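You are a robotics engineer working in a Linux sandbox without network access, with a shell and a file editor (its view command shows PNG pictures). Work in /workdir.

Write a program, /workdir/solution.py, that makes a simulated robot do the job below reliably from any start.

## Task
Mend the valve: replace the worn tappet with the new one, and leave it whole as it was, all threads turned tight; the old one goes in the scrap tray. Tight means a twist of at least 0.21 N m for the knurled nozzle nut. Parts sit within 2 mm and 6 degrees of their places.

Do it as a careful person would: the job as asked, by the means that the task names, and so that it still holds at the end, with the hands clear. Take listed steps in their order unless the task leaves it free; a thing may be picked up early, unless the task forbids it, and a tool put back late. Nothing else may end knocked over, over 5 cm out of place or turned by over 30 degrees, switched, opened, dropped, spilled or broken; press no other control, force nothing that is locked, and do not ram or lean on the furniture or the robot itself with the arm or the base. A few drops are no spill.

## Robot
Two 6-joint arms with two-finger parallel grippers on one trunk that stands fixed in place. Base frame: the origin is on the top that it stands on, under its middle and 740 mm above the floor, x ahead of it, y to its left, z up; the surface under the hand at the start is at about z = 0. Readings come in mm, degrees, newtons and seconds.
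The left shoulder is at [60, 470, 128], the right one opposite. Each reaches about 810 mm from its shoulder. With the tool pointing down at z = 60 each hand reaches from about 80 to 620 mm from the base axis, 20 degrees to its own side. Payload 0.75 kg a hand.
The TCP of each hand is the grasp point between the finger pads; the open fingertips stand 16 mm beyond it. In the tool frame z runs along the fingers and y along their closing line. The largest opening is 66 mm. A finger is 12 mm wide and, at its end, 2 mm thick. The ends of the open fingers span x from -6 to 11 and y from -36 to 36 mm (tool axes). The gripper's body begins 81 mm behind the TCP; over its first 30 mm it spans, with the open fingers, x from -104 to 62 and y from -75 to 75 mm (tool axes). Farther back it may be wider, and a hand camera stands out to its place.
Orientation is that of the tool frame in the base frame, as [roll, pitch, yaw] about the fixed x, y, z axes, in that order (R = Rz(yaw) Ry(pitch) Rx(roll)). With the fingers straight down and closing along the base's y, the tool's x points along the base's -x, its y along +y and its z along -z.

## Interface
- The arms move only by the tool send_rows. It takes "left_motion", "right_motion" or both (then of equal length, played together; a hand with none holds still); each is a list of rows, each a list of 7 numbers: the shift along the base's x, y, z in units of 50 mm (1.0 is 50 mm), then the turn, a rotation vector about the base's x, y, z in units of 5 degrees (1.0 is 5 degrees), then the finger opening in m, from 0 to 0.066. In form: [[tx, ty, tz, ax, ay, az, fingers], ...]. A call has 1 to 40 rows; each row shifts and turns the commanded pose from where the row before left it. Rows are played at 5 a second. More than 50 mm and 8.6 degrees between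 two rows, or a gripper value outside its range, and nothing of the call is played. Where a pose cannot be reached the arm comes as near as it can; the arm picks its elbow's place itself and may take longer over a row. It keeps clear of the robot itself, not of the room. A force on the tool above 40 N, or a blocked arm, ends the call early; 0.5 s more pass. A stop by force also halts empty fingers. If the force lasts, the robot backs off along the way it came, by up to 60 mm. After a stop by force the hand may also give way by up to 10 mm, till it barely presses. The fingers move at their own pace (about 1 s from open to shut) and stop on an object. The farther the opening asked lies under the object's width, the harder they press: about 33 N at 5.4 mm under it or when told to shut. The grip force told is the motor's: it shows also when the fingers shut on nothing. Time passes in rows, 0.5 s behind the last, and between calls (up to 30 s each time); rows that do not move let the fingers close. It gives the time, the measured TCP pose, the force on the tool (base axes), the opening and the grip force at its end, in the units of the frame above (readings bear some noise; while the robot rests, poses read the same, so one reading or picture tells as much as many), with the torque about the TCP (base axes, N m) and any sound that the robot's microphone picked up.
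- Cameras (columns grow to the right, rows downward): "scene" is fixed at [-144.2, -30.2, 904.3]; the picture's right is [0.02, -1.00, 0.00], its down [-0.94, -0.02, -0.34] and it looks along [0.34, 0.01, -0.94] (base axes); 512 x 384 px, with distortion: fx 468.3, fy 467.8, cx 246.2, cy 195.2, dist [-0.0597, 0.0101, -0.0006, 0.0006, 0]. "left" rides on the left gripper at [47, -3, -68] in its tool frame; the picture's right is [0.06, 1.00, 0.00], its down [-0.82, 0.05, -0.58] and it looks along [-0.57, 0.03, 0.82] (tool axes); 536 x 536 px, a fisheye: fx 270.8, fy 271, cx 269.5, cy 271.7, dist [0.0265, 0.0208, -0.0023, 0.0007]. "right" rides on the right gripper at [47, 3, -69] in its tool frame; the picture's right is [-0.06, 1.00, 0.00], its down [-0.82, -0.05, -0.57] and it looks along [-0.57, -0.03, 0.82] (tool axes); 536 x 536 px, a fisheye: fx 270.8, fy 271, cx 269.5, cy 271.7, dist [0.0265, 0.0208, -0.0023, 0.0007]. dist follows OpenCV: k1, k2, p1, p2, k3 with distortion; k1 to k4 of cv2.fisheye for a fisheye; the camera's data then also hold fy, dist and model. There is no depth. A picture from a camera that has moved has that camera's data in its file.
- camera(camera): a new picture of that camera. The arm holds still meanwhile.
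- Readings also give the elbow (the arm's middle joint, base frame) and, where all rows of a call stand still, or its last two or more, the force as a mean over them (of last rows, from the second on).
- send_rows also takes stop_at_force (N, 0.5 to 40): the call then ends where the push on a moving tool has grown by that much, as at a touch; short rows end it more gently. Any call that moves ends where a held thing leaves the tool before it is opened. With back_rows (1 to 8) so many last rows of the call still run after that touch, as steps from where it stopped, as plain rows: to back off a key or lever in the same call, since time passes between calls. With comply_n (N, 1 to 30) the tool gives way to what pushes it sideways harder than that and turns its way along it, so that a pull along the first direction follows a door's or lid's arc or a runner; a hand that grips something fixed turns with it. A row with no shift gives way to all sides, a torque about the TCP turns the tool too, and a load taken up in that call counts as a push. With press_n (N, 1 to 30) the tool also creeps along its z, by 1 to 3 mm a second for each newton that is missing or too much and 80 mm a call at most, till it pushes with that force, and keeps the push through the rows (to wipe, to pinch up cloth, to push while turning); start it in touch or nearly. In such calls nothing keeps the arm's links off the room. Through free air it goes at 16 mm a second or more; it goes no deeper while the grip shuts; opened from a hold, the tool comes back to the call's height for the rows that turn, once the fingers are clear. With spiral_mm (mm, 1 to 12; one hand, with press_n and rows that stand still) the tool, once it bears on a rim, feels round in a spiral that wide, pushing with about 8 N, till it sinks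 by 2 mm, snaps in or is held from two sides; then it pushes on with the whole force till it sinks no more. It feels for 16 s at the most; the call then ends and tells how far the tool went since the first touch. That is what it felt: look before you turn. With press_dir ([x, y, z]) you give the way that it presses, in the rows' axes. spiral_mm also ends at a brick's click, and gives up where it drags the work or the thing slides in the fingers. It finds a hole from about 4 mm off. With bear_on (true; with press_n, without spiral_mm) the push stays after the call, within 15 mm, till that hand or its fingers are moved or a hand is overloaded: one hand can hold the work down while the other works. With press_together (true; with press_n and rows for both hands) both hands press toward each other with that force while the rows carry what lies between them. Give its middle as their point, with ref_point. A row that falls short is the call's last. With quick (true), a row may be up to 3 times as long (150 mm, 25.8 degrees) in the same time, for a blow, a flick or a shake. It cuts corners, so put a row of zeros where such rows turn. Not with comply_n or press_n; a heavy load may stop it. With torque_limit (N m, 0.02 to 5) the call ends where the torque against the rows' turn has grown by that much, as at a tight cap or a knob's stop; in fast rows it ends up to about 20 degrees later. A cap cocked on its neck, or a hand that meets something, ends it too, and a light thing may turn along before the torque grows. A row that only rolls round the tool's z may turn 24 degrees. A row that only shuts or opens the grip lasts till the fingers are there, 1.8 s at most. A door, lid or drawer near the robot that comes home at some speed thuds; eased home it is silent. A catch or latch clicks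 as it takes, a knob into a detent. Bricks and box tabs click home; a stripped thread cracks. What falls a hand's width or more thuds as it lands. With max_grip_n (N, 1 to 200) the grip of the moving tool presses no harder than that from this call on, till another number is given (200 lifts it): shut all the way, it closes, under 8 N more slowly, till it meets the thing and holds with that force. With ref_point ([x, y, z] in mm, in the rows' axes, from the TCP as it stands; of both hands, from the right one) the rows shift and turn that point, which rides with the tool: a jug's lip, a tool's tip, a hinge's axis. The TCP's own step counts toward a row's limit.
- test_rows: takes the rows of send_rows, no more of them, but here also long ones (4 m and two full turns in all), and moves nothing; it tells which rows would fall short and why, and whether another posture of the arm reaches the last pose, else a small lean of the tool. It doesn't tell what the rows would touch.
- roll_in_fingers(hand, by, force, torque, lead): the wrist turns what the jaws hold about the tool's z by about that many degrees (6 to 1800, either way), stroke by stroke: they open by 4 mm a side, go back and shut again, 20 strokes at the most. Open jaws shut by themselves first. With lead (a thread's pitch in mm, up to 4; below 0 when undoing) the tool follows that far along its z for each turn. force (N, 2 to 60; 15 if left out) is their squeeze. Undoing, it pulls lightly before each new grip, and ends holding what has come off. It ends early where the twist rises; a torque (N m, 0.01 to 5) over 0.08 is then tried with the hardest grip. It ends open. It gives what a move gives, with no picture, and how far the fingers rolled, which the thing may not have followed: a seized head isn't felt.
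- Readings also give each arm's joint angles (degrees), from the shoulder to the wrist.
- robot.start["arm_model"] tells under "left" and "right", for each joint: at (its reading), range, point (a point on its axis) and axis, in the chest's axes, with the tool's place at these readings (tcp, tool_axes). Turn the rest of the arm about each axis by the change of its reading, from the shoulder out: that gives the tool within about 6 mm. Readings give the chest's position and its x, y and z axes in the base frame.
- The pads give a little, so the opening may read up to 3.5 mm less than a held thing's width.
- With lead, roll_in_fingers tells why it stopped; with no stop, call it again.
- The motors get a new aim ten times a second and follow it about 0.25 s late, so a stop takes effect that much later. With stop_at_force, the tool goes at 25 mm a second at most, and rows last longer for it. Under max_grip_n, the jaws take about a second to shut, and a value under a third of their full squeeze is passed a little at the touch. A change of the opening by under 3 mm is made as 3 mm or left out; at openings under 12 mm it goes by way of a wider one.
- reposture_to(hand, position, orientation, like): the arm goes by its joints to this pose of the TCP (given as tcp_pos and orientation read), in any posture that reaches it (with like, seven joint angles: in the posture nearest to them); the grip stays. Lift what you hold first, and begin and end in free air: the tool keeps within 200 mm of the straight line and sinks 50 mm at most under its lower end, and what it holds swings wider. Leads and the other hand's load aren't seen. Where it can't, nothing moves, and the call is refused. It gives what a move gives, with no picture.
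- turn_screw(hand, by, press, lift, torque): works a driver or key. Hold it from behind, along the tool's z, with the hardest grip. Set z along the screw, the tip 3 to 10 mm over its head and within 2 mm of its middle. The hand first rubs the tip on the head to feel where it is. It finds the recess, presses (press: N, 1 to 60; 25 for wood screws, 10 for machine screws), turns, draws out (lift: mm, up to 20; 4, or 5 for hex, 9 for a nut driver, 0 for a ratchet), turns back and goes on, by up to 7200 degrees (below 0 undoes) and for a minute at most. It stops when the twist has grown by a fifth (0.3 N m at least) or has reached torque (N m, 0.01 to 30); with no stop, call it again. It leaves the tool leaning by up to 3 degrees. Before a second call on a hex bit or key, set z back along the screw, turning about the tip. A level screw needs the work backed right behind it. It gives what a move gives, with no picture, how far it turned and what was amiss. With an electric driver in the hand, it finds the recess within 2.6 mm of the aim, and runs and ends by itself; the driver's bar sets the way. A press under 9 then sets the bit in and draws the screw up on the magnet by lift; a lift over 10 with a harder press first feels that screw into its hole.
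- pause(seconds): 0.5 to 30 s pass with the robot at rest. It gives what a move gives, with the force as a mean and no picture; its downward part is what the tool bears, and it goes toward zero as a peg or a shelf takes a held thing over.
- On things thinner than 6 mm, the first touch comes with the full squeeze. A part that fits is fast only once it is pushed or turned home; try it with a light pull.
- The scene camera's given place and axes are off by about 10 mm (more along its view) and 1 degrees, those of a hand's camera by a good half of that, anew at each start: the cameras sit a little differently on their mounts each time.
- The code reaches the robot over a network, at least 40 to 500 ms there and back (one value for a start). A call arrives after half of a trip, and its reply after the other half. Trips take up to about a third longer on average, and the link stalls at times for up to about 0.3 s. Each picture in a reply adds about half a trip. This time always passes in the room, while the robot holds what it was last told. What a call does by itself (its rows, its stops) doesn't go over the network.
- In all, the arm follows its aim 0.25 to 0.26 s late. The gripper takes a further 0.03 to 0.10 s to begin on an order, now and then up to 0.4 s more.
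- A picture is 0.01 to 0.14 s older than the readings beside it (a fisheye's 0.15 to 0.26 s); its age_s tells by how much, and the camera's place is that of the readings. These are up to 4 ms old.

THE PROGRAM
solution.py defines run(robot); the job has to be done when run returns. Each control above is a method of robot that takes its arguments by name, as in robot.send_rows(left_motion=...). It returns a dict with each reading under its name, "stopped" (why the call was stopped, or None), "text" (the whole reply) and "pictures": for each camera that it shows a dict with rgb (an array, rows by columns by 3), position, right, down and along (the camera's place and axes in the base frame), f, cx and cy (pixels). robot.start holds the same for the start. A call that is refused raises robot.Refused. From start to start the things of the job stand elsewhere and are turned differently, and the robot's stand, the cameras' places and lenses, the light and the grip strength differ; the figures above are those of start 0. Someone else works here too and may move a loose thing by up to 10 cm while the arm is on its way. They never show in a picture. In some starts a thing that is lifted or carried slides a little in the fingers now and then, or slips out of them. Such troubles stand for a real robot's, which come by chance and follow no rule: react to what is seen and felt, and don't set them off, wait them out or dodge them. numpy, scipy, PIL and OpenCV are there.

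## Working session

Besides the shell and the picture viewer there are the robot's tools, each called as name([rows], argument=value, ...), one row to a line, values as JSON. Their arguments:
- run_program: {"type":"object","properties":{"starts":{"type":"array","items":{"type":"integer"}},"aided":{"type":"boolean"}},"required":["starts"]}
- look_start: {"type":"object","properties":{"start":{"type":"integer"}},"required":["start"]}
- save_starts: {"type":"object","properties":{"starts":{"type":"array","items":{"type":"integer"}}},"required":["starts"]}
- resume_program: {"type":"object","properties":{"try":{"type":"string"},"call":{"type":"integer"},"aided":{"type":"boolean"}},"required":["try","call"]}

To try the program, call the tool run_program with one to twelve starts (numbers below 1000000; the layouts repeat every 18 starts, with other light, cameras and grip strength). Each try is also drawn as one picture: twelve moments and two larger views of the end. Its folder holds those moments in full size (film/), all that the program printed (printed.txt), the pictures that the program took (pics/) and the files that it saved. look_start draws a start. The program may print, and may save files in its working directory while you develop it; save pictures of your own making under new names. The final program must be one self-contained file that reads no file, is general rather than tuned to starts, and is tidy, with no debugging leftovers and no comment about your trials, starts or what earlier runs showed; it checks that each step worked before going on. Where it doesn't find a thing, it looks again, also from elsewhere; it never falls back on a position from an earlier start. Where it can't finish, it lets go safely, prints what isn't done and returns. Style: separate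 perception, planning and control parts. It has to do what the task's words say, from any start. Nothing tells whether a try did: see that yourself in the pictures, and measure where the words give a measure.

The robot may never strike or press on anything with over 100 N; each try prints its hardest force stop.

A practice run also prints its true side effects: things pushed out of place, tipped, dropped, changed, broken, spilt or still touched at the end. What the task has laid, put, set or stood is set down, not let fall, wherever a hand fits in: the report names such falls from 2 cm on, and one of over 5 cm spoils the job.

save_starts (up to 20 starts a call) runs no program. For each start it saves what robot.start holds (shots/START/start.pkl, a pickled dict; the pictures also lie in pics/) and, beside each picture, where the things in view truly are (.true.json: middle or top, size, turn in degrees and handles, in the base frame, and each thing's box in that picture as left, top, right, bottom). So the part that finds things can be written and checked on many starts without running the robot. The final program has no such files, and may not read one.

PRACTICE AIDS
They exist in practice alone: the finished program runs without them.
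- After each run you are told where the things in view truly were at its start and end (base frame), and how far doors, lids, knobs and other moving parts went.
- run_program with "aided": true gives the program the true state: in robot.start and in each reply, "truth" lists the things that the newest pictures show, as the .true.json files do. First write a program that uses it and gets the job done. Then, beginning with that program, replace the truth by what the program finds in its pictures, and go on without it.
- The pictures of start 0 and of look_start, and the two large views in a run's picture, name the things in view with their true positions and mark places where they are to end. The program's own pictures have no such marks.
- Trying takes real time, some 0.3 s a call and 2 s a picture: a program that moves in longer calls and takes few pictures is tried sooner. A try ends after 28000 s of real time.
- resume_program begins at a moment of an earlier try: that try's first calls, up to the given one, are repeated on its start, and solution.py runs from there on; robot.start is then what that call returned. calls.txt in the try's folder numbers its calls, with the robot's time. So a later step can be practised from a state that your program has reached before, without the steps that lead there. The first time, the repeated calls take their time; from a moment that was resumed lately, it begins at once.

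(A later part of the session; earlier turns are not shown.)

```bash
cd /workdir && cat src/d_arm_model.py src/e_planning.py src/f_control.py
```

```text
# ------------------------------------------------------------------ where the hands truly are

JOINTS = [0, 1, 3, 4, 5, 6]


class Kinematics:
    """One arm's joints, as its readings have them."""

    def __init__(self, start, side):
        model, chest = start["arm_model"][side], np.array(start["chest position"])
        self.home = np.array(model["at"])[JOINTS]
        self.range = np.array(model["range"])[JOINTS]
        self.points = np.array(model["point"])[JOINTS] + chest
        self.axes = unit(np.array(model["axis"])[JOINTS])
        self.tool = Pose(model["tcp"] + chest, Rotation.from_matrix(np.transpose(model["tool_axes"])).as_matrix())

    def forward(self, q):
        """The tool's pose, and its change for a degree of each joint."""
        link, axes, points = Pose(), [], []
        for axis, point, angle in zip(self.axes, self.points, q - self.home):
            axes.append(link.R @ axis)
            points.append(link @ point)
            R = turn(axis * angle)
            link = link @ Pose(point - R @ point, R)
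        tool = link @ self.tool
        return tool, np.vstack([np.radians(np.cross(axes, tool.p - np.array(points))).T, np.transpose(axes)])

    def inverse(self, goal, q):
        """The joint angles for a pose, near q."""
        for _ in range(40):
            tool, slope = self.forward(q)
            step = np.linalg.solve(slope, goal.change_from(tool))
            q = q + step / max(1, np.abs(step).max() / 20)
            if np.abs(step).max() < 1e-3:
                break
        return q


class PoseError:
    """How the tool's true pose differs from its reading: a Gaussian process over what the camera has seen."""

    def __init__(self, kinematics):
        self.kinematics, self.sightings, self.weights = kinematics, [], None

    def describe(self, q):
        """The tool's pose as a vector, and how joint offsets, sag, footing and the tool's mount would move it."""
        tool, slope = self.kinematics.forward(q)
        offsets = slope * [1.0, 0.4, 0.4, 2.3, 1.5, 2.1]
        sag = slope[:, 1:3] * np.degrees(slope[2, 1:3]) / 1200
        footing = np.block([[3 * np.eye(3), 0.5 * np.radians(np.cross(np.eye(3), tool.p)).T],
                            [np.zeros((3, 3)), 0.5 * np.eye(3)]])
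        mount = np.kron(np.diag([0.5, 0.15]), tool.R)
        return np.r_[tool.p, 15 * tool.R.ravel()], np.hstack([offsets, sag, footing, mount])

    @staticmethod
    def kernel(a, b):
        nearness = np.exp(-0.5 * np.sum((a[0] - b[0]) ** 2) / 60 ** 2)
        return a[1] @ b[1].T + nearness * np.diag([0.9] * 3 + [0.1] * 3) ** 2

    def add(self, q, error, covariance):
        self.sightings.append((self.describe(q), error, covariance))
        states, errors, covariances = zip(*self.sightings)
        matrix = np.block([[self.kernel(a, b) for b in states] for a in states]) + block_diag(*covariances)
        self.weights = np.linalg.solve(matrix, np.concatenate(errors))

    def __call__(self, q):
        if not self.sightings:
            return np.zeros(6)
        state = self.describe(q)
        return np.hstack([self.kernel(state, other) for other, _, _ in self.sightings]) @ self.weights


def place_fixture(sightings):
    """The fixture's pose that best squares the hands' readings with (error model, joints, tool seen from it)."""
    def pose(x):
        return Pose((x[0], x[1], 0), turn(x[2] * UP))

    def misfit(x):
        rows = []
        for error, q, seen in sightings:
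            state = error.describe(q)
            miss = (pose(x) @ seen).change_from(error.kinematics.forward(q)[0])
            rows.append(np.linalg.solve(np.linalg.cholesky(error.kernel(state, state)), miss))
        return np.concatenate(rows)

    error, q, seen = sightings[0]
    guess = error.kinematics.forward(q)[0] @ seen.inverse()
    return pose(least_squares(misfit, [*guess.p[:2], azimuth_of(guess.R[:, 0])]).x)


# ======================================================================== Planning

TRAVEL_HEIGHT = 185.0
SCRAP_LEAN = 42.0
# The gripper's crossbar, its lever, its camera and the wrist, as boxes in the tool frame.
HAND_BOXES = (((-35, -75, -150), (35, 75, -81)), ((-104, -22, -130), (0, 22, -81)),
              ((30, -25, -110), (72, 25, -50)), ((-45, -45, -250), (45, 45, -150)))
# The robot's camera mast (foot, knuckle, pole) and its shoulders.
ROBOT_BODY = (Box(Pose((0, 0, 10)), np.array([24, 24, 10]), 18), Box(Pose(), np.array([0, 0, 55]), 35),
              Box(Pose((0, 0, 60), turn([0, -17.5, 0])) @ Pose(250 * UP), np.array([0, 0, 250]), 22),
              Box(Pose((60, 470, 0)), np.array([0, 0, 130]), 85), Box(Pose((60, -470, 0)), np.array([0, 0, 130]), 85))


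def hand_points(opening):
    """Points all over the hand, in the tool frame."""
    points = [grid(*(np.linspace(a, b, int((b - a) / 18) + 2) for a, b in zip(*box))) for box in HAND_BOXES]
    for tip, root in ((FINGER[0], FINGER[2]), (FINGER[3], FINGER[4]), ((-2, 2, 16), (-25, 28, -48))):
        points += [(np.linspace(tip, root, 12) + [0, opening / 2, 0]) * [1, side, 1] for side in (1, -1)]
    return np.concatenate(points)


class Bench:
    """What is known of the things on the bench."""

    def __init__(self, fixture):
        self.fixture = fixture
        self.tray = self.block = self.leaflet = None
        self.loose = {}     # the poses in which parts were last seen or left, off the valve
        self.pictures = []  # views of the whole bench

    def seat(self, part):
        return self.fixture.p + part.seat * UP

    def obstacles(self, but=None):
        valve = (PLATE, ((-16, -16, 81), (16, 16, 124)), *FIXTURE_BOXES)
        return [*ROBOT_BODY, *(Box.between(self.fixture, *box) for box in valve),
                *(box for box in (self.tray, self.block, self.leaflet) if box and box is not but),
                *(part.box(pose) for part, pose in self.loose.items() if part is not but)]

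    def room(self, points, but=None):
        """The least distance from these points to anything."""
        return min(box.distance(points).min() for box in self.obstacles(but))

    def room_for_hand(self, tools, opening, but=None):
        points = hand_points(opening)
        return self.room(np.concatenate([tool @ points for tool in tools]), but)

    def seen_bare(self, place, radius):
        """Whether the table was seen bare all round this place."""
        views = [TopView(picture, 0, place[:2], (radius, radius), 4.0) for picture in self.pictures[-4:]]
        return np.any([view.bare() for view in views], axis=0).mean() > 0.98


def grip_pose(part, place, azimuth):
    """The tool's pose for holding an upright part whose lower end is at this place."""
    R = pointing(azimuth)
    return Pose(place + part.grip[1] * UP - part.grip[0] * R[:, 0], R)


def rank_azimuths(bench, side, part, place):
    """The azimuths from which a hand can get at an upright part, as (merit, room, azimuth), the best first."""
    options = []
    for azimuth in side * np.arange(-195, 76, 15):
        tool = grip_pose(part, place, azimuth)
        room = bench.room_for_hand([tool.shifted(rise * UP) for rise in (0, 40, 100)], part.opening + 6, part)
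        top = place + part.widest[2] * UP
        backdrop = top + np.outer(np.linspace(0.2, 1, 5) * top[2], 0.7 * heading(azimuth) - UP)
        merit = min(room, 25) + 0.5 * min(bench.room(backdrop, part), 14) - 0.02 * abs(azimuth)
        options.append((merit, room, azimuth))
    return sorted(options, reverse=True)


def plan_parking(bench, side, part):
    """A free place on this hand's side at which to stand a part, and the azimuth for it; None if there is none."""
    options = []
    for place in grid(np.arange(40, 260, 15), side * np.arange(-60, 320, 15), [0]):
        apart = min((np.linalg.norm((pose.p - place)[:2]) for pose in bench.loose.values()), default=100)
        room = bench.room(np.array([place + 10 * UP]))
        away = np.linalg.norm(place - bench.fixture.p)
        if apart > 55 and room > part.radius + 14:
            options.append((min(room, 50) + 0.4 * min(apart, 100) - 0.1 * away + 0.03 * side * place[1], *place))
    for _, *place in sorted(options, reverse=True)[:40]:
        if bench.seen_bare(place, part.radius + 8):
            _, room, azimuth = rank_azimuths(bench, side, part, np.array(place))[0]
            if room > 15:
                return np.array(place), azimuth
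    return None


def rank_scrap_poses(bench, held):
    """Ways to set a held tappet down in the tray, leaning so that it lies down, as (azimuth, tool pose)."""
    options = []
    for azimuth in range(-60, 91, 30):
        R = pointing(azimuth, SCRAP_LEAN)
        R = swing(R @ held.axis, -R[:, 2]) @ R
        lower_end = bench.tray.pose.p * [1, 1, 0] + 18 * heading(azimuth) + (TRAY_FLOOR + 2.5) * UP
        tool = Pose(lower_end - R @ held.p, R)
        room = bench.room_for_hand([tool, tool.shifted(50 * UP)], 40, bench.tray)
        options.append((min(room, 25) - 0.02 * abs(azimuth - 45), azimuth, tool))
    return [option[1:] for option in sorted(options, key=lambda option: -option[0])]


def plan_route(bench, start, start_azimuth, goal, goal_azimuth, opening):
    """Tool poses that lead up to travel height, across with room to spare, and end above the goal."""
    a, b = (np.r_[p[:2], max(p[2], TRAVEL_HEIGHT)] for p in (start, goal))
    middle = (a + b) / 2
    best = None
    for via in (middle, [150, middle[1], middle[2]], [170, middle[1], middle[2] + 50]):
        count = int(max(np.linalg.norm(b - a) / 60, abs(goal_azimuth - start_azimuth) / 40)) + 1
        points = np.vstack([np.linspace(a, via, count + 1), np.linspace(via, b, count + 1)[1:]])
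        azimuths = np.linspace(start_azimuth, goal_azimuth, len(points))
        route = [Pose(point, pointing(azimuth)) for point, azimuth in zip(points, azimuths)]
        room = min(bench.room_for_hand(route[1:-1], opening), 20)
        if best is None or room > best[0] + 2:
            best = room, route
    return best[1]


# ========================================================================= Control

JITTER = np.array([0.12, 0.13, 0.22, 0.12, 0.17, 0.17])  # how far a joint's small step misses
JOINT_SETS = [np.array(chosen) for chosen in itertools.product((False, True), repeat=6) if any(chosen)]
# Tolerances for the three shifts and the three turns of a pose.
ROUGH = np.array([2.0, 2.0, 3.0, 1.5, 1.5, 4.0])
CLOSE = np.array([0.7, 0.7, 1.0, 0.9, 0.9, 3.0])
FINE = np.array([0.4, 0.4, 1.2, 0.8, 0.8, 3.0])
SLIDING = np.array([0.4, 0.4, 1.3, 1.4, 1.4, 4.0])


class Arm:
    """One arm: it goes to true poses, allowing for its joints' friction and for its readings' error."""

    def __init__(self, robot, name):
        self.robot, self.name, self.side = robot, name, 1 if name == "left" else -1
        self.kinematics = Kinematics(robot.start, name)
        self.error = PoseError(self.kinematics)
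        self.note(robot.start)
        self.command = self.reading   # the pose that the robot was last told
        self.in_step = False          # whether that is known exactly
        self.trim = np.zeros(6)       # learnt part of the joints' lag
        self.opening = 66.0
        self.part = self.held = None  # the part in the fingers and its pose in the tool frame
        self.mount = self.nominal_mount = None  # the camera on the hand: as it sits, and as the readings have it
        self.table = None             # the table's colour in this camera

    # -------------------------------------------------------------- state

    def note(self, reply):
        def read(key):
            return np.array(reply[f"{self.name}_{key}"], float)

        self.reading = Pose(read("tcp_pos"), Rotation.from_euler("xyz", read("orientation"), degrees=True).as_matrix())
        self.q = self.kinematics.inverse(self.reading, read("joint angles")[JOINTS])
        self.gap, self.twist = float(read("finger_gap")), read("wrist_torque")[2]

    @property
    def pose(self):
        return self.reading.nudged(self.error(self.q))

    @property
    def azimuth(self):
        """The azimuth of the tool, counted without a jump over the range of the last joint."""
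        return self.side * ((self.side * azimuth_of(self.pose.R[:, 1]) - 90 * self.side + 250) % 360 - 250)

    def picture(self):
        """A new picture. Its camera data also give a fresher reading than the last move did."""
        data = self.robot.camera(camera=self.name)["pictures"][self.name]
        if self.nominal_mount:
            self.reading = camera_pose(data) @ self.nominal_mount.inverse()
            self.q = self.kinematics.inverse(self.reading, self.q)
        return Picture(data, self.gap, self.table)

    def calibrate(self):
        """Find out how the camera sits on the hand. Returns its last picture, or None if that failed."""
        pictures = []
        for opening in (25, 66):
            self.open(opening)
            pictures.insert(0, self.picture())
        nominal = self.reading.inverse() @ camera_pose(pictures[0].data)
        self.mount = fit_mount(pictures, nominal)
        if not self.mount:
            return None
        self.nominal_mount, self.table = nominal, pictures[0].table
        pictures[0].blank_out_fingers(self.mount)
        return pictures[0]

    def learn(self, tool, covariance):
        """Take in where the camera shows the tool to be."""
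        self.error.add(self.q, tool.change_from(self.reading), 2 * covariance)

    # -------------------------------------------------------------- rows

    def row(self, change=np.zeros(6)):
        return [*(change[:3] / 50).tolist(), *(change[3:] / 5).tolist(), self.opening / 1000]

    def rows(self, start, goal, step=45.0, angle=8.0):
        change = goal.change_from(start)
        count = int(max(np.linalg.norm(change[:3]) / step, np.linalg.norm(change[3:]) / angle)) + 1
        return [self.row(change / count)] * count

    def send(self, rows, **options):
        """Play rows. Returns why they were stopped, if they were."""
        stopped = None
        while rows and not stopped:
            batch, rows = rows[:40], rows[40:]
            reply = self.robot.send_rows(**{f"{self.name}_motion": batch}, **options)
            self.note(reply)
            for row in np.array(batch):
                self.command = self.command.nudged(np.r_[50 * row[:3], 5 * row[3:6]])
            stopped = reply["stopped"]
        if stopped:
            self.command, self.in_step = self.reading, False
        if self.part and self.gap < 1.2 * self.part.radius - 2:
            part, self.part = self.part, None
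            raise Dropped(f"the {part.name} has left the fingers")
        return stopped

    def reposture(self, reading):
        angles = Rotation.from_matrix(reading.R).as_euler("xyz", degrees=True)
        self.note(self.robot.reposture_to(hand=self.name, position=reading.p.tolist(), orientation=angles.tolist()))
        self.command, self.in_step = reading, True

    # -------------------------------------------------------------- moves

    def lag(self, q):
        """By how much the joints' aims must lead them: a part against gravity, and one against friction."""
        reach = abs(np.degrees(self.kinematics.forward(q)[1][2, 1]))
        return (np.array([0, -0.0021 * reach, -0.52, 0, 0, 0]) + self.trim,
                np.array([0.18, 0.06 + 0.0016 * reach, 0.40, 0.22, 0.20, 0.2]))

    def follow(self, path, extra=0.0, free=True):
        """Take the joints along a path, their aims leading by the lag. Returns how far they went."""
        start = self.q
        weight, friction = self.lag(start)
        lead = np.clip((self.kinematics.inverse(self.command, start) - start - weight) / friction, -1, 1)
        path, rows, aim = np.vstack([start, path]), [], self.command
        for k in range(1, len(path)):
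            ahead = path[min(k + 2, len(path) - 1)] - path[k - 1]
            lead = np.where(np.abs(ahead) > 1e-6, np.sign(ahead), lead / 2)
            weight, friction = self.lag(path[k])
            last, aim = aim, self.kinematics.forward(path[k] + weight + lead * friction + extra)[0]
            rows += self.rows(last, aim)
        stopped = self.send(rows)
        if stopped:
            raise Failure(f"the {self.name} arm was {stopped}")
        went = self.q - start
        if free and self.in_step:
            excess = self.kinematics.inverse(self.command, self.q) - self.q - weight - np.sign(went) * friction
            self.trim += 0.25 * (np.abs(went) > 0.2) * np.clip(excess, -0.5, 0.5) * [0, 1, 1, 0, 0, 0]
        return went

    def joint_path(self, goals, step=25.0, angle=7.5):
        """Joint angles along straight lines through these true poses."""
        path, last = [self.q], self.pose
        for goal in goals:
            change = goal.change_from(last)
            count = int(max(np.linalg.norm(change[:3]) / step, np.linalg.norm(change[3:]) / angle)) + 1
            for k in range(1, count + 1):
                pose = last.nudged(change * k / count)
                path.append(self.kinematics.inverse(pose.nudged(-self.error(path[-1])), path[-1]))
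            last = goal

    def reaches(self, goals):
        """Whether the robot would take the tool through these poses."""
        path = self.joint_path(goals, 60, 30)
        if np.any(path < self.kinematics.range[:, 0] + 2) or np.any(path > self.kinematics.range[:, 1] - 2):
            return False
        poses = [self.command] + [self.kinematics.forward(q)[0] for q in path[1:]]
        rows = [self.row(b.change_from(a)) for a, b in zip(poses, poses[1:])]
        return "every row" in self.robot.test_rows(**{f"{self.name}_motion": rows[:40]})["text"]

    def move(self, *goals, step=25.0, free=True):
        path = self.joint_path(goals, step)
        self.follow(np.where(np.ptp(path, axis=0) > 0.1, path, self.q)[1:], free=free)

    def miss(self, goal, tip):
        """How far a point of the tool (tip) and the tool's orientation are from where the goal has them."""
        pose = self.pose
        return np.r_[goal @ tip - pose @ tip, turn_vector(goal.R @ pose.R.T)]

    def correction(self, goal, tolerance, tip):
        """A step toward the goal by as few joints as will do, since each that moves adds its own miss."""
        slope = self.kinematics.forward(self.q)[1]
        slope[:3] += np.radians(np.cross(slope[3:].T, self.pose.R @ tip)).T
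        slope, miss = slope / tolerance[:, None], self.miss(goal, tip) / tolerance
        best = np.inf, None
        for chosen in JOINT_SETS:
            step = np.zeros(6)
            step[chosen] = np.linalg.lstsq(slope[:, chosen], miss, rcond=None)[0]
            cost = np.sum((slope @ step - miss) ** 2) + np.sum((slope * JITTER)[:, chosen] ** 2)
            best = min(best, (cost, step), key=lambda option: option[0])
        return best[1]

    def settle(self, goal, tolerance=CLOSE, tip=np.zeros(3), tries=6):
        """In free air, work the tool to the goal."""
        extra = np.zeros(6)
        for _ in range(tries):
            miss = np.abs(self.miss(goal, tip))
            if np.all(miss < tolerance):
                return
            if miss[:3].max() > 15 or miss[3:].max() > 5:
                self.move(goal)
                continue
            step = self.correction(goal, tolerance, tip)
            extra = np.where(extra * step > 0, extra, 0)
            went = self.follow([self.q + step], extra)
            extra = np.where(went * step < 0.3 * step ** 2, extra + 0.1 * np.sign(step), 0)

    def slide(self, goal, tip=np.zeros(3), step=4.5, push=8.0):
        """Go straight up or down to the goal in short steps. False if something holds the tool back."""
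        stalls = 0
        while stalls < 2:
            left = self.miss(goal, tip)[2]
            if abs(left) < 1.0:
                return True
            wanted = np.clip(left, -step, step) + stalls * np.sign(left) * (push - step) / 2
            aim = goal.shifted((wanted - left) * UP)
            self.follow([self.q + self.correction(aim, SLIDING, tip)], free=False)
            remaining = self.miss(goal, tip)[2]
            if remaining * left < 0:
                return True
            stalls = stalls + 1 if (left - remaining) / wanted < 0.3 else 0
        return False

    def roll(self, angle, rise=0.0, rate=22.0, **options):
        """Turn the last joint alone, counterclockwise from above. Returns why it was stopped, if it was."""
        count = int(abs(angle) / rate) + 1
        change = np.r_[rise * UP, -angle * self.command.axis] / count
        return self.send([self.row(change)] * count, **options)

    # -------------------------------------------------------------- fingers

    def open(self, opening):
        self.part, self.opening = None, opening
        self.send([self.row()])

    def shut(self):
        self.opening = 0.0
        self.send([self.row()] * 2)

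    def grasp(self, part, pose):
        """Shut the fingers on a part that has this pose. False if they did not meet it."""
        self.shut()
        if not -3.5 < self.gap - 2 * part.radius < 1.5:
            return False
        seen = self.pose.inverse() @ pose
        self.part = part
        self.held = Pose(seen.p * [1, 0, 1], swing(UP, unit(seen.axis * [1, 0, 1])))
        return True

    def carrying(self, place, azimuth):
        """The tool's pose at which the held part stands upright with its lower end at this place."""
        R = swing(pointing(azimuth) @ self.held.axis, UP) @ pointing(azimuth)
        return Pose(place - R @ self.held.p, R)
```

```bash
cd /workdir && cat src/g_job.py; cat dev/harness.py dev/mk.sh dev/stop1.py dev/t19.py dev/lib.py
```

```text
# ========================================================================= The job

# Places from which a hand looks over its side of the bench: (x, y, z, azimuth) for the left one.
LOOKOUTS = ((150, 130, 290, 0), (200, 70, 270, -50), (120, 260, 270, 0), (210, 220, 260, -100), (110, 120, 270, 50))
REST = (200, 300, 260)
STROKE = 165.0
RUNNING_TWIST, TIGHT_TWIST = 0.25, 0.40  # N m; the second includes the wrist's own friction
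NUT_OPENING = 43.0
# Sideways offsets that are tried in turn when a part does not go on.
OFFSETS = [np.zeros(3)] * 2 + [size * heading(a) for size in (1.5, 3.0) for a in (0, 180, 90, 270)]


class Job:
    def __init__(self, robot):
        self.arms = self.left, self.right = Arm(robot, "left"), Arm(robot, "right")
        self.bench = None
        self.working = None  # the arm that is not at rest
        self.nut_home = True

    # -------------------------------------------------------------- getting about

    def travel(self, arm, goal, azimuth):
        """Take a hand over everything to the goal. The other hand makes way first."""
        if self.working not in (None, arm):
            self.rest(self.working)
        self.working = arm
        route = plan_route(self.bench, arm.pose.p, arm.azimuth, goal.p, azimuth, arm.gap)
        if not arm.in_step:
            arm.move(route[0])
            arm.reposture(arm.reading)
        arm.move(*route, goal)

    def rest(self, arm):
        self.travel(arm, Pose(np.multiply(REST, [1, arm.side, 1]), pointing(0)), 0)
        self.working = None

    def over_valve(self, height, azimuth):
        return Pose(self.bench.fixture.p + height * UP, pointing(azimuth))

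    # -------------------------------------------------------------- looking

    def look(self, arm):
        """Take a picture, and learn from it where the hand truly is and how it holds its part."""
        picture = arm.picture()
        picture.blank_out_fingers(arm.mount)
        if arm.part:
            arm.held = find_in_hand(arm.part, picture, arm.mount, arm.held) or arm.held
            picture.blank_out_part(arm.part, arm.held, arm.mount)
        fit = fit_tool(picture, arm.pose, arm.mount, self.bench.fixture, self.nut_home, 6)
        if fit.sound:
            arm.learn(arm.pose.nudged(fit.change), fit.covariance)
        picture.camera = arm.pose @ arm.mount
        return picture

    def first_sight(self, arm):
        """Calibrate a hand's camera and find the fixture with it."""
        for x, y, z, azimuth in LOOKOUTS:
            arm.move(Pose((x, arm.side * y, z), pointing(arm.side * azimuth)))
            picture = arm.calibrate()
            found = picture and find_fixture(picture, arm.reading, arm.mount)
            if found:
                return picture, *found
        raise Failure(f"the {arm.name} hand cannot find the valve")

    def survey(self):
        """Look the bench over with both hands."""
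        for arm in self.arms:
            above = Pose((*arm.pose.p[:2], 300), arm.pose.R)
            arm.move(above, Pose((200, arm.side * 260, 300), above.R))
            arm.reposture(Pose((190, arm.side * 260, 300), pointing(0)))
        sights = []
        for arm in self.arms:
            sights.append((arm.q, *self.first_sight(arm)))
            sights[-1] = (arm.q, *sights[-1][1:])
            arm.move(Pose(np.multiply(REST, [1, arm.side, 1]), pointing(0)))
        fixture = place_fixture([(arm.error, q, seen) for arm, (q, _, seen, _) in zip(self.arms, sights)])
        bench = self.bench = Bench(fixture)
        for arm, (q, picture, seen, fit) in zip(self.arms, sights):
            arm.error.add(q, (fixture @ seen).change_from(arm.kinematics.forward(q)[0]), 2 * fit.covariance)
            picture.camera = fixture @ seen @ arm.mount
            bench.pictures.append(picture)
        bench.tray, bench.block = find_tray(bench.pictures), find_block(bench.pictures)
        bench.leaflet = find_leaflet(bench.pictures)
        if not any(self.spot(NEW, picture) for picture in bench.pictures):
            self.search(NEW)

    def spot(self, part, picture):
        """Whether the picture shows the part standing on the table; if so, its pose is noted."""
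        last = self.bench.loose.get(part)
        places = [last.p] if last else []
        places += [place for place in likely_places(part, picture, (150, 0), (200, 380))[:12]
                   if self.bench.room(np.array([place + 5 * UP, place + part.widest[2] * UP]), part) > 3]
        for place in places[:5]:
            pose = find_upright(part, picture, place)
            if pose:
                self.bench.loose[part] = Pose(pose.p * [1, 1, 0])
                return True
        return False

    def look_around(self, arms):
        """Pictures from one lookout after another."""
        for lookouts in (LOOKOUTS[:2], LOOKOUTS[2:]):
            for arm in arms:
                for x, y, z, azimuth in lookouts:
                    self.travel(arm, Pose((x, arm.side * y, z), pointing(arm.side * azimuth)), arm.side * azimuth)
                    yield self.look(arm)

    def search(self, part):
        last = self.bench.loose.pop(part, None)
        arms = self.arms[::-1] if last and last.p[1] < 0 else self.arms
        if not any(self.spot(part, picture) for picture in self.look_around(arms)):
            raise Failure(f"the {part.name} is nowhere to be seen")

    # -------------------------------------------------------------- picking up and putting down

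    def fetch(self, part):
        """Pick a part up from the table. Returns the arm that holds it."""
        for _ in range(8):
            if part not in self.bench.loose:
                self.search(part)
            place = self.bench.loose[part].p
            arm = self.left if place[1] > self.bench.fixture.p[1] - 60 else self.right
            if self.pick(arm, part):
                return arm
        raise Failure(f"the {part.name} cannot be picked up")

    def pick(self, arm, part):
        """One try at picking up a standing part, looking again on the way down in case it has been moved."""
        loose = self.bench.loose
        planned = loose[part].p
        arm.open(part.opening)
        for _, room, azimuth in rank_azimuths(self.bench, arm.side, part, planned):
            grip = grip_pose(part, planned, azimuth)
            route = plan_route(self.bench, arm.pose.p, arm.azimuth, grip.p, azimuth, arm.gap)
            if room > 2 and arm.reaches([*route, grip]):
                break
        else:
            raise Failure(f"no hand can get at the {part.name}")
        self.travel(arm, grip.shifted(120 * UP), azimuth)
        for rise in (35, 0):
            if not self.spot(part, self.look(arm)):
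                self.search(part)
                return False
            if np.linalg.norm(loose[part].p - planned) > 12:
                return False
            goal = grip_pose(part, loose[part].p, azimuth).shifted(rise * UP)
            arm.move(goal, step=15)
            arm.settle(goal, ROUGH if rise else CLOSE)
        if not arm.grasp(part, loose[part]):
            arm.open(part.opening)
            return False
        del loose[part]
        arm.move(arm.pose.shifted(25 * UP), step=12)
        self.look(arm)
        return True

    def park(self, arm):
        """Stand the held part on a free place of the table."""
        part = arm.part
        plan = plan_parking(self.bench, arm.side, part)
        if not plan:
            raise Failure(f"there is no free place for the {part.name}")
        place, azimuth = plan
        self.travel(arm, arm.carrying(place + 45 * UP, azimuth), azimuth)
        self.look(arm)
        arm.move(arm.carrying(place + 8 * UP, azimuth), step=12)
        arm.settle(arm.carrying(place + 6 * UP, azimuth), ROUGH, arm.held.p)
        arm.slide(arm.carrying(place - 3 * UP, azimuth), arm.held.p, 4, 4)
        self.bench.loose[part] = Pose(arm.pose @ arm.held.p * [1, 1, 0])
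        arm.open(part.opening)
        arm.move(arm.pose.shifted(45 * UP), step=15)
        if not self.spot(part, self.look(arm)):
            self.search(part)

    def scrap(self, arm):
        """Lay the held tappet in the tray."""
        bench = self.bench
        tray = None
        if bench.tray:
            self.travel(arm, Pose(bench.tray.pose.p + [40, 0, 220], pointing(0)), 0)
            tray = find_tray([self.look(arm)])
        bench.tray = tray or next(filter(None, (find_tray([picture]) for picture in self.look_around([arm]))), None)
        if not bench.tray:
            raise Failure("the scrap tray is nowhere to be seen")
        for azimuth, tool in rank_scrap_poses(bench, arm.held):
            above = Pose(tool.p + 120 * UP, pointing(azimuth))
            if arm.reaches([above, tool.shifted(60 * UP), tool]):
                break
        else:
            raise Failure("the scrap tray is out of reach")
        self.travel(arm, above, azimuth)
        arm.move(tool.shifted(60 * UP), tool.shifted(10 * UP), step=18)
        arm.slide(tool.shifted(-3 * UP), arm.held.p, 4, 4)
        arm.open(40)
        arm.move(tool.shifted(60 * UP), above)
        self.look(arm)

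    # -------------------------------------------------------------- work on the valve

    def take_off(self, arm, part):
        """Lift the cap or the worn tappet off the valve."""
        seat = self.bench.seat(part)
        arm.open(part.opening)
        self.travel(arm, grip_pose(part, seat, 0).shifted(60 * UP), 0)
        self.look(arm)
        arm.move(grip_pose(part, seat, 0).shifted(30 * UP), step=15)
        pose = find_upright(part, self.look(arm), seat, 2) or Pose(seat)
        arm.move(grip_pose(part, pose.p, 0), step=10)
        arm.settle(grip_pose(part, pose.p, 0))
        if not arm.grasp(part, pose):
            raise Failure(f"the {part.name} is not in the valve")
        self.draw_out(arm, 0, 118 if part is CAP else 99)

    def draw_out(self, arm, azimuth, height):
        """Lift the held part along the valve's axis till its lower end is at this height."""
        if not arm.slide(arm.carrying(self.bench.fixture.p + height * UP, azimuth), arm.held.p, 5, 9):
            raise Failure(f"the {arm.part.name} is stuck")

    def put_on(self, arm, azimuth, clear, entry, rest, push):
        """Lower the held part along the valve's axis: from above all that is there, past the entry, to rest."""
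        def goal(height, offset=0):
            return arm.carrying(self.bench.fixture.p + offset + height * UP, azimuth)

        self.travel(arm, goal(clear + 14), azimuth)
        self.look(arm)
        arm.settle(goal(clear + 4), CLOSE, arm.held.p)
        arm.slide(goal(entry + 4), arm.held.p, 5, 5)
        for offset in OFFSETS:
            self.look(arm)
            arm.settle(goal(entry + 4, offset), FINE, arm.held.p)
            arm.slide(goal(rest - 2.5, offset), arm.held.p, 4.5, push)
            if (arm.pose @ arm.held.p)[2] < rest + 2.5:
                return
            arm.slide(goal(entry + 4, offset), arm.held.p)
        raise Failure(f"the {arm.part.name} does not go on")

    def let_go(self, arm):
        arm.open(arm.part.opening)
        arm.move(arm.pose.shifted(35 * UP), step=12)
        return self.look(arm)

    def grip_nut(self, arm, azimuth, height):
        """With open fingers round the nut, turn to the azimuth and take hold of it."""
        place = self.bench.fixture.p + height * UP
        arm.roll(azimuth - arm.azimuth)
        arm.settle(grip_pose(NUT, place, azimuth), tries=4)
        if not arm.grasp(NUT, Pose(place)):
            raise Failure("the nut is not on the valve")

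    def unscrew(self, arm):
        low, high = sorted((-85 * arm.side, 80 * arm.side))
        rise = THREAD_PITCH * STROKE / 360
        arm.open(NUT_OPENING)
        self.travel(arm, self.over_valve(150, high), high)
        self.look(arm)
        arm.move(self.over_valve(145, 0), self.over_valve(140, low))
        self.look(arm)
        arm.move(self.over_valve(112, low), step=10)
        self.nut_home = False
        for stroke in range(20):
            self.grip_nut(arm, low, NUT.seat + min(stroke * rise, THREAD_LENGTH))
            arm.roll(STROKE, rise, 12)
            if stroke * rise > THREAD_LENGTH - 0.5:
                start = arm.pose
                if arm.slide(start.shifted(9 * UP), push=6):
                    return self.draw_out(arm, high, 128)
                arm.slide(start, push=5)
            arm.open(NUT_OPENING)
        raise Failure("the nut does not come off")

    def screw_on(self, arm):
        low, high = sorted((-85 * arm.side, 80 * arm.side))
        sink, height = THREAD_PITCH * STROKE / 360, NUT.seat + THREAD_LENGTH
        self.put_on(arm, high, 124, SKIRT_TOP, height, 9)
        for stroke in range(16):
            stopped = arm.roll(-STROKE, -sink - (3 if 0 < stroke < 3 else 0), 8, torque_limit=RUNNING_TWIST)
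            arm.open(NUT_OPENING)
            height = max(height - sink, NUT.seat)
            if stopped:
                break
            self.grip_nut(arm, high, height)
        else:
            raise Failure("the nut does not tighten")
        self.tighten(arm)

    def tighten(self, arm):
        self.travel(arm, self.over_valve(145, 30), 30)
        self.look(arm)
        arm.move(self.over_valve(112, 30), step=10)
        self.grip_nut(arm, 30, NUT.seat)
        for _ in range(25):
            arm.roll(-2.5)
            arm.send([arm.row()] * 2)
            if arm.twist > TIGHT_TWIST:
                break
        else:
            raise Failure("the nut is not tight")
        self.nut_home = True
        self.let_go(arm)

    # -------------------------------------------------------------- the steps in order

    def run(self):
        self.survey()
        self.unscrew(self.left)
        self.park(self.left)
        self.take_off(self.left, CAP)
        self.park(self.left)
        self.take_off(self.right, WORN)
        self.scrap(self.right)
        arm = self.fetch(NEW)
        self.put_on(arm, -60 * arm.side, NECK_TOP, NECK_TOP, NEW.seat, 7)
        self.let_go(arm)
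        arm = self.fetch(CAP)
        self.put_on(arm, 0, 114, COLLAR_TOP, CAP.seat, 5)
        self.let_go(arm)
        arm = self.fetch(NUT)
        self.screw_on(arm)
        self.rest(arm)


def run(robot):
    job = Job(robot)
    try:
        job.run()
    except Failure as failure:
        print(f"Not done: {failure}.")


# ---- development harness
import pickle, traceback, functools
_LOG = []; _TRUTH = {}; _DATA = []; _DEPTH = [0]; _T = [0, 0]
def say(*a):
    if not _LOG: _LOG.append(open('log.txt', 'w'))
    print(f'{_T[1]:3d} {_T[0]:6.1f} ' + '  ' * _DEPTH[0], *a, file=_LOG[0], flush=True)
_NAMES = {'knurled nozzle nut': 'nut', 'brass nozzle cap': 'cap'}
class _Robot:
    def __init__(s, robot): s.robot = robot; s.start = robot.start; s.Refused = robot.Refused; s.last = robot.start; s.seen(robot.start)
    def seen(s, r):
        if 't' in r: _T[0] = r['t']; s.last = r
        for x in r.get('truth') or []:
            if 'centre' not in x: continue
            n = _NAMES.get(x['name'], x['name']); old = _TRUTH.get(n); _TRUTH[n] = x
            held = [a.part.name for a in _JOB[0].arms if a.part] if _JOB else []
            if old and n not in held and (np.linalg.norm(np.subtract(old['centre'], x['centre'])) > 6 or abs(old['tilt'] - x['tilt']) > 6): say('!! MOVED', n, old['centre'], old['tilt'], '->', x['centre'], x['tilt'])
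        if r.get('stopped'): say('!! STOPPED', r['stopped'][:150])
        ex = {k: v for k, v in r.items() if not k.startswith(('left', 'right', 'chest')) and k not in ('text', 't', 'truth', 'pictures', 'arm_model', 'stopped', 'taken') and v is not None}
        if ex: say('!! EXTRA', str(ex)[:300])
    def __getattr__(s, name):
        def call(**kw):
            r = getattr(s.robot, name)(**kw); _T[1] += 1; s.seen(r); _CALLS.append((name, kw, {k: v for k, v in r.items() if k not in ('pictures', 'truth')}, [(vars(a.command), a.trim.copy()) for a in _JOB[0].arms])); return r
        return call
_JOB = []; _CALLS = []
def _true(part):
    x = _TRUTH.get(part.name)
    return (np.array(x['centre']), x['tilt'], x['yaw']) if x else (np.full(3, np.nan), 0, 0)
def _world(p):
    """my frame -> true frame, by the valve's axis"""
    f = _JOB[0].bench.fixture; return f.inverse() @ p + _V[0]
_V = []
def _state(arm):
    r = arm.robot.last; s = f"{arm.name[0]} F{r[arm.name + '_ft_force']} T{arm.twist} gap {arm.gap}"
    w, f = arm.lag(arm.q); s += f" lag{((arm.kinematics.inverse(arm.command, arm.q) - arm.q - w) / f).round(1)[:5]} trim{arm.trim[1:3].round(2)}"
    if _JOB and _JOB[0].bench and _V:
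        p = arm.pose; s += f" tcp{_world(p.p).round(1)} tilt{np.degrees(p.R[:2, 2]).round(1)} az{arm.azimuth:.0f}"
        if arm.part:
            c, t, y = _true(arm.part); e = p @ arm.held
            s += f" | {arm.part.name} low{_world(e.p).round(1)} tilt {e.tilt:.1f} true-est{(c - _world(e @ (arm.part.length / 2 * UP))).round(1)} truetilt {t} yaw {y}"
    return s
def _wrap(cls, name, after=None, enter=True):
    f = getattr(cls, name)
    @functools.wraps(f)
    def g(self, *a, **k):
        if enter: say(name, *[getattr(x, 'name', x) for x in a if isinstance(x, (Part, Arm, int, float, np.number))]); _DEPTH[0] += 1
        n0 = _T[1]
        try: out = f(self, *a, **k)
        except Exception as e:
            if enter: say('raises', repr(e))
            raise
        finally:
            if enter: _DEPTH[0] -= 1
        if after: after(self, out, _T[1] - n0, *a, **k)
        return out
    setattr(cls, name, g)
def _after_survey(job, *a):
    b = job.bench; t = _TRUTH.get('nut'); _V.append(np.array([*t['centre'][:2], 0]) if t else b.fixture.p)
    say('fixture', b.fixture.p.round(1), azimuth_of(b.fixture.R[:, 0]).round(1), 'true', _V[0], 'tray', b.tray and _world(b.tray.pose.p).round(), 'block', b.block and _world(b.block.pose.p).round(), 'leaflet', b.leaflet and _world(b.leaflet.pose.p).round(), 'new', _world(b.loose[NEW].p).round(1), _true(NEW)[0])
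_fit_tool = fit_tool; _LASTFIT = [None]
def fit_tool(*a):
    _LASTFIT[0] = _fit_tool(*a); return _LASTFIT[0]
_fit_part = fit_part
def fit_part(part, guess, *a):
    pose, fit = _fit_part(part, guess, *a); say('  fit', part.name, fit.change.round(1), fit.matched, round(fit.support, 2)); return pose, fit
def _after_look(job, pic, n, arm):
    f = _LASTFIT[0]; say(f'look #{len(_DATA)}', f.change.round(2), f.matched, round(f.support, 2), _state(arm))
    _DATA.append(dict(data=pic.data, gap=pic.gap, table=arm.table, hand=arm.name, tool=vars(arm.pose), mount=vars(arm.mount), fixture=vars(job.bench.fixture), V=_V[0] if _V else None, part=arm.part and arm.part.name, held=arm.part and vars(arm.held), truth=dict(_TRUTH), nut_home=job.nut_home, call=_T[1], loose={p.name: vars(v) for p, v in job.bench.loose.items()}))
for _n in ('rest', 'search', 'fetch', 'pick', 'park', 'scrap', 'take_off', 'draw_out', 'put_on', 'let_go', 'unscrew', 'screw_on', 'tighten', 'first_sight'):
    if hasattr(Job, _n): _wrap(Job, _n)
_wrap(Job, 'survey', _after_survey)
_wrap(Job, 'look', _after_look, False)
_wrap(Job, 'spot', lambda job, out, n, part, pic: say('spot', part.name, out, *([_world(job.bench.loose[part].p).round(1), _true(part)[:2]] if out and _V else [])), False)
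_wrap(Arm, 'settle', lambda arm, out, n, goal, tol=None, tip=np.zeros(3), **k: say('settle', n, arm.miss(goal, tip).round(1), _state(arm)), False)
_wrap(Arm, 'slide', lambda arm, out, n, goal, tip=np.zeros(3), *a, **k: say('slide', out, n, arm.miss(goal, tip).round(1), _state(arm)), False)
_wrap(Arm, 'move', lambda arm, out, n, *goals, **k: say('move', n, arm.miss(goals[-1], np.zeros(3)).round(1), _state(arm)), False)
_wrap(Arm, 'roll', lambda arm, out, n, angle, *a, **k: say('roll', round(angle), _state(arm)), False)
_wrap(Arm, 'grasp', lambda arm, out, n, *a: say('grasp', out, _state(arm), arm.part and arm.held.p.round(1)), False)
_wrap(Arm, 'reaches', lambda arm, out, n, *a: say('reaches', out), False)
_follow = Arm.follow
def _follow2(arm, path, extra=0.0, free=True):
    out = _follow(arm, path, extra, free)
    if not free and _VERBOSE: say('    step', _state(arm))
    return out
Arm.follow = _follow2; _VERBOSE = True
_init = Job.__init__
def _init2(job, robot): _init(job, robot); _JOB.append(job)
Job.__init__ = _init2
_run = run
def run(robot):
    np.set_printoptions(suppress=True, linewidth=250)
    try: _run(_Robot(robot))
    except Exception: say(traceback.format_exc()); print(traceback.format_exc()[-400:])
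    finally:
        say('END', {k: (v['centre'], v['tilt']) for k, v in _TRUTH.items() if k in ('nut', 'cap', 'new tappet', 'worn tappet')})
        pickle.dump(_DATA, open('looks.pkl', 'wb')); pickle.dump((_CALLS, {k: v for k, v in robot.start.items() if k != 'pictures'}), open('calls.pkl', 'wb'))
cd /workdir; cat src/[a-z]_*.py "$@" > solution.py; python3 -c "import ast;ast.parse(open('solution.py').read())"; wc -l solution.py
_g=Job.grip_nut; _n=[0]
def _g2(self,*a):
    _n[0]+=1
    if _n[0]>11: raise Failure('stop')
    return _g(self,*a)
Job.grip_nut=_g2
exec(open('/workdir/dev/lib.py').read())
run=sys.argv[1]; C,S=pickle.load(open(f'runs/{run}/calls.pkl','rb')); A=Arm(type('R',(),dict(start=S)),'left'); last=A.q
for i,(n,kw,r,cmd) in enumerate(C):
    if n!='send_rows' or 'left_motion' not in kw: continue
    A.note(r); c=Pose(**cmd[0][0])
    for row in np.array(kw['left_motion']): c=c.nudged(np.r_[50*row[:3],5*row[3:6]])
    qc=A.kinematics.inverse(c,A.q)
    if int(sys.argv[2])<=i+1<=int(sys.argv[3]): print(i+1,len(kw['left_motion']),kw['left_motion'][0][6],'went',(A.q-last).round(2),'lag',(qc-A.q).round(2),'trim',cmd[0][1][1:3],r['left_ft_force'])
    last=A.q
import glob,pickle,sys,warnings
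exec(''.join(open(f).read() for f in sorted(glob.glob('/workdir/src/[a-z]_*.py'))))
np.set_printoptions(suppress=True,linewidth=200,precision=2)
def campose(c):
    u,_,vt=np.linalg.svd(np.array([c['right'],c['down'],c['along']],float).T); return Pose(c['position'],u@vt)
def show(T,cols=3):
    T=list(T)
    while len(T)%cols: T.append(T[0]*0)
    cv2.imwrite('/workdir/view/a.png',np.vstack([np.hstack(T[i:i+cols]) for i in range(0,len(T),cols)]))
def tile(pic,cam,centre,pts=(),half=55,size=400,text='',ch=None,gain=600):
    uv=pic.project(np.array(centre,float),cam); S=size/2/half; x0,y0=uv-half
    M=np.array([[S,0,-x0*S],[0,S,-y0*S]],float)
    src=np.ascontiguousarray(pic.data['rgb'][...,::-1]) if ch is None else cv2.cvtColor(np.clip(60+gain*pic.channels[ch],0,255).astype(np.uint8),cv2.COLOR_GRAY2BGR)
    im=cv2.warpAffine(src,M,(size,size),flags=cv2.INTER_CUBIC)
    for P,col in zip(pts,((255,0,255),(0,255,0),(0,255,255))):
        for u in pic.project(P,cam)@M[:,:2].T+M[:,2]: cv2.circle(im,(int(round(u[0])),int(round(u[1]))),1,col,-1)
    im=np.ascontiguousarray(im[::-1,::-1]); cv2.putText(im,text,(3,14),0,.45,(0,255,255),1); return im
```

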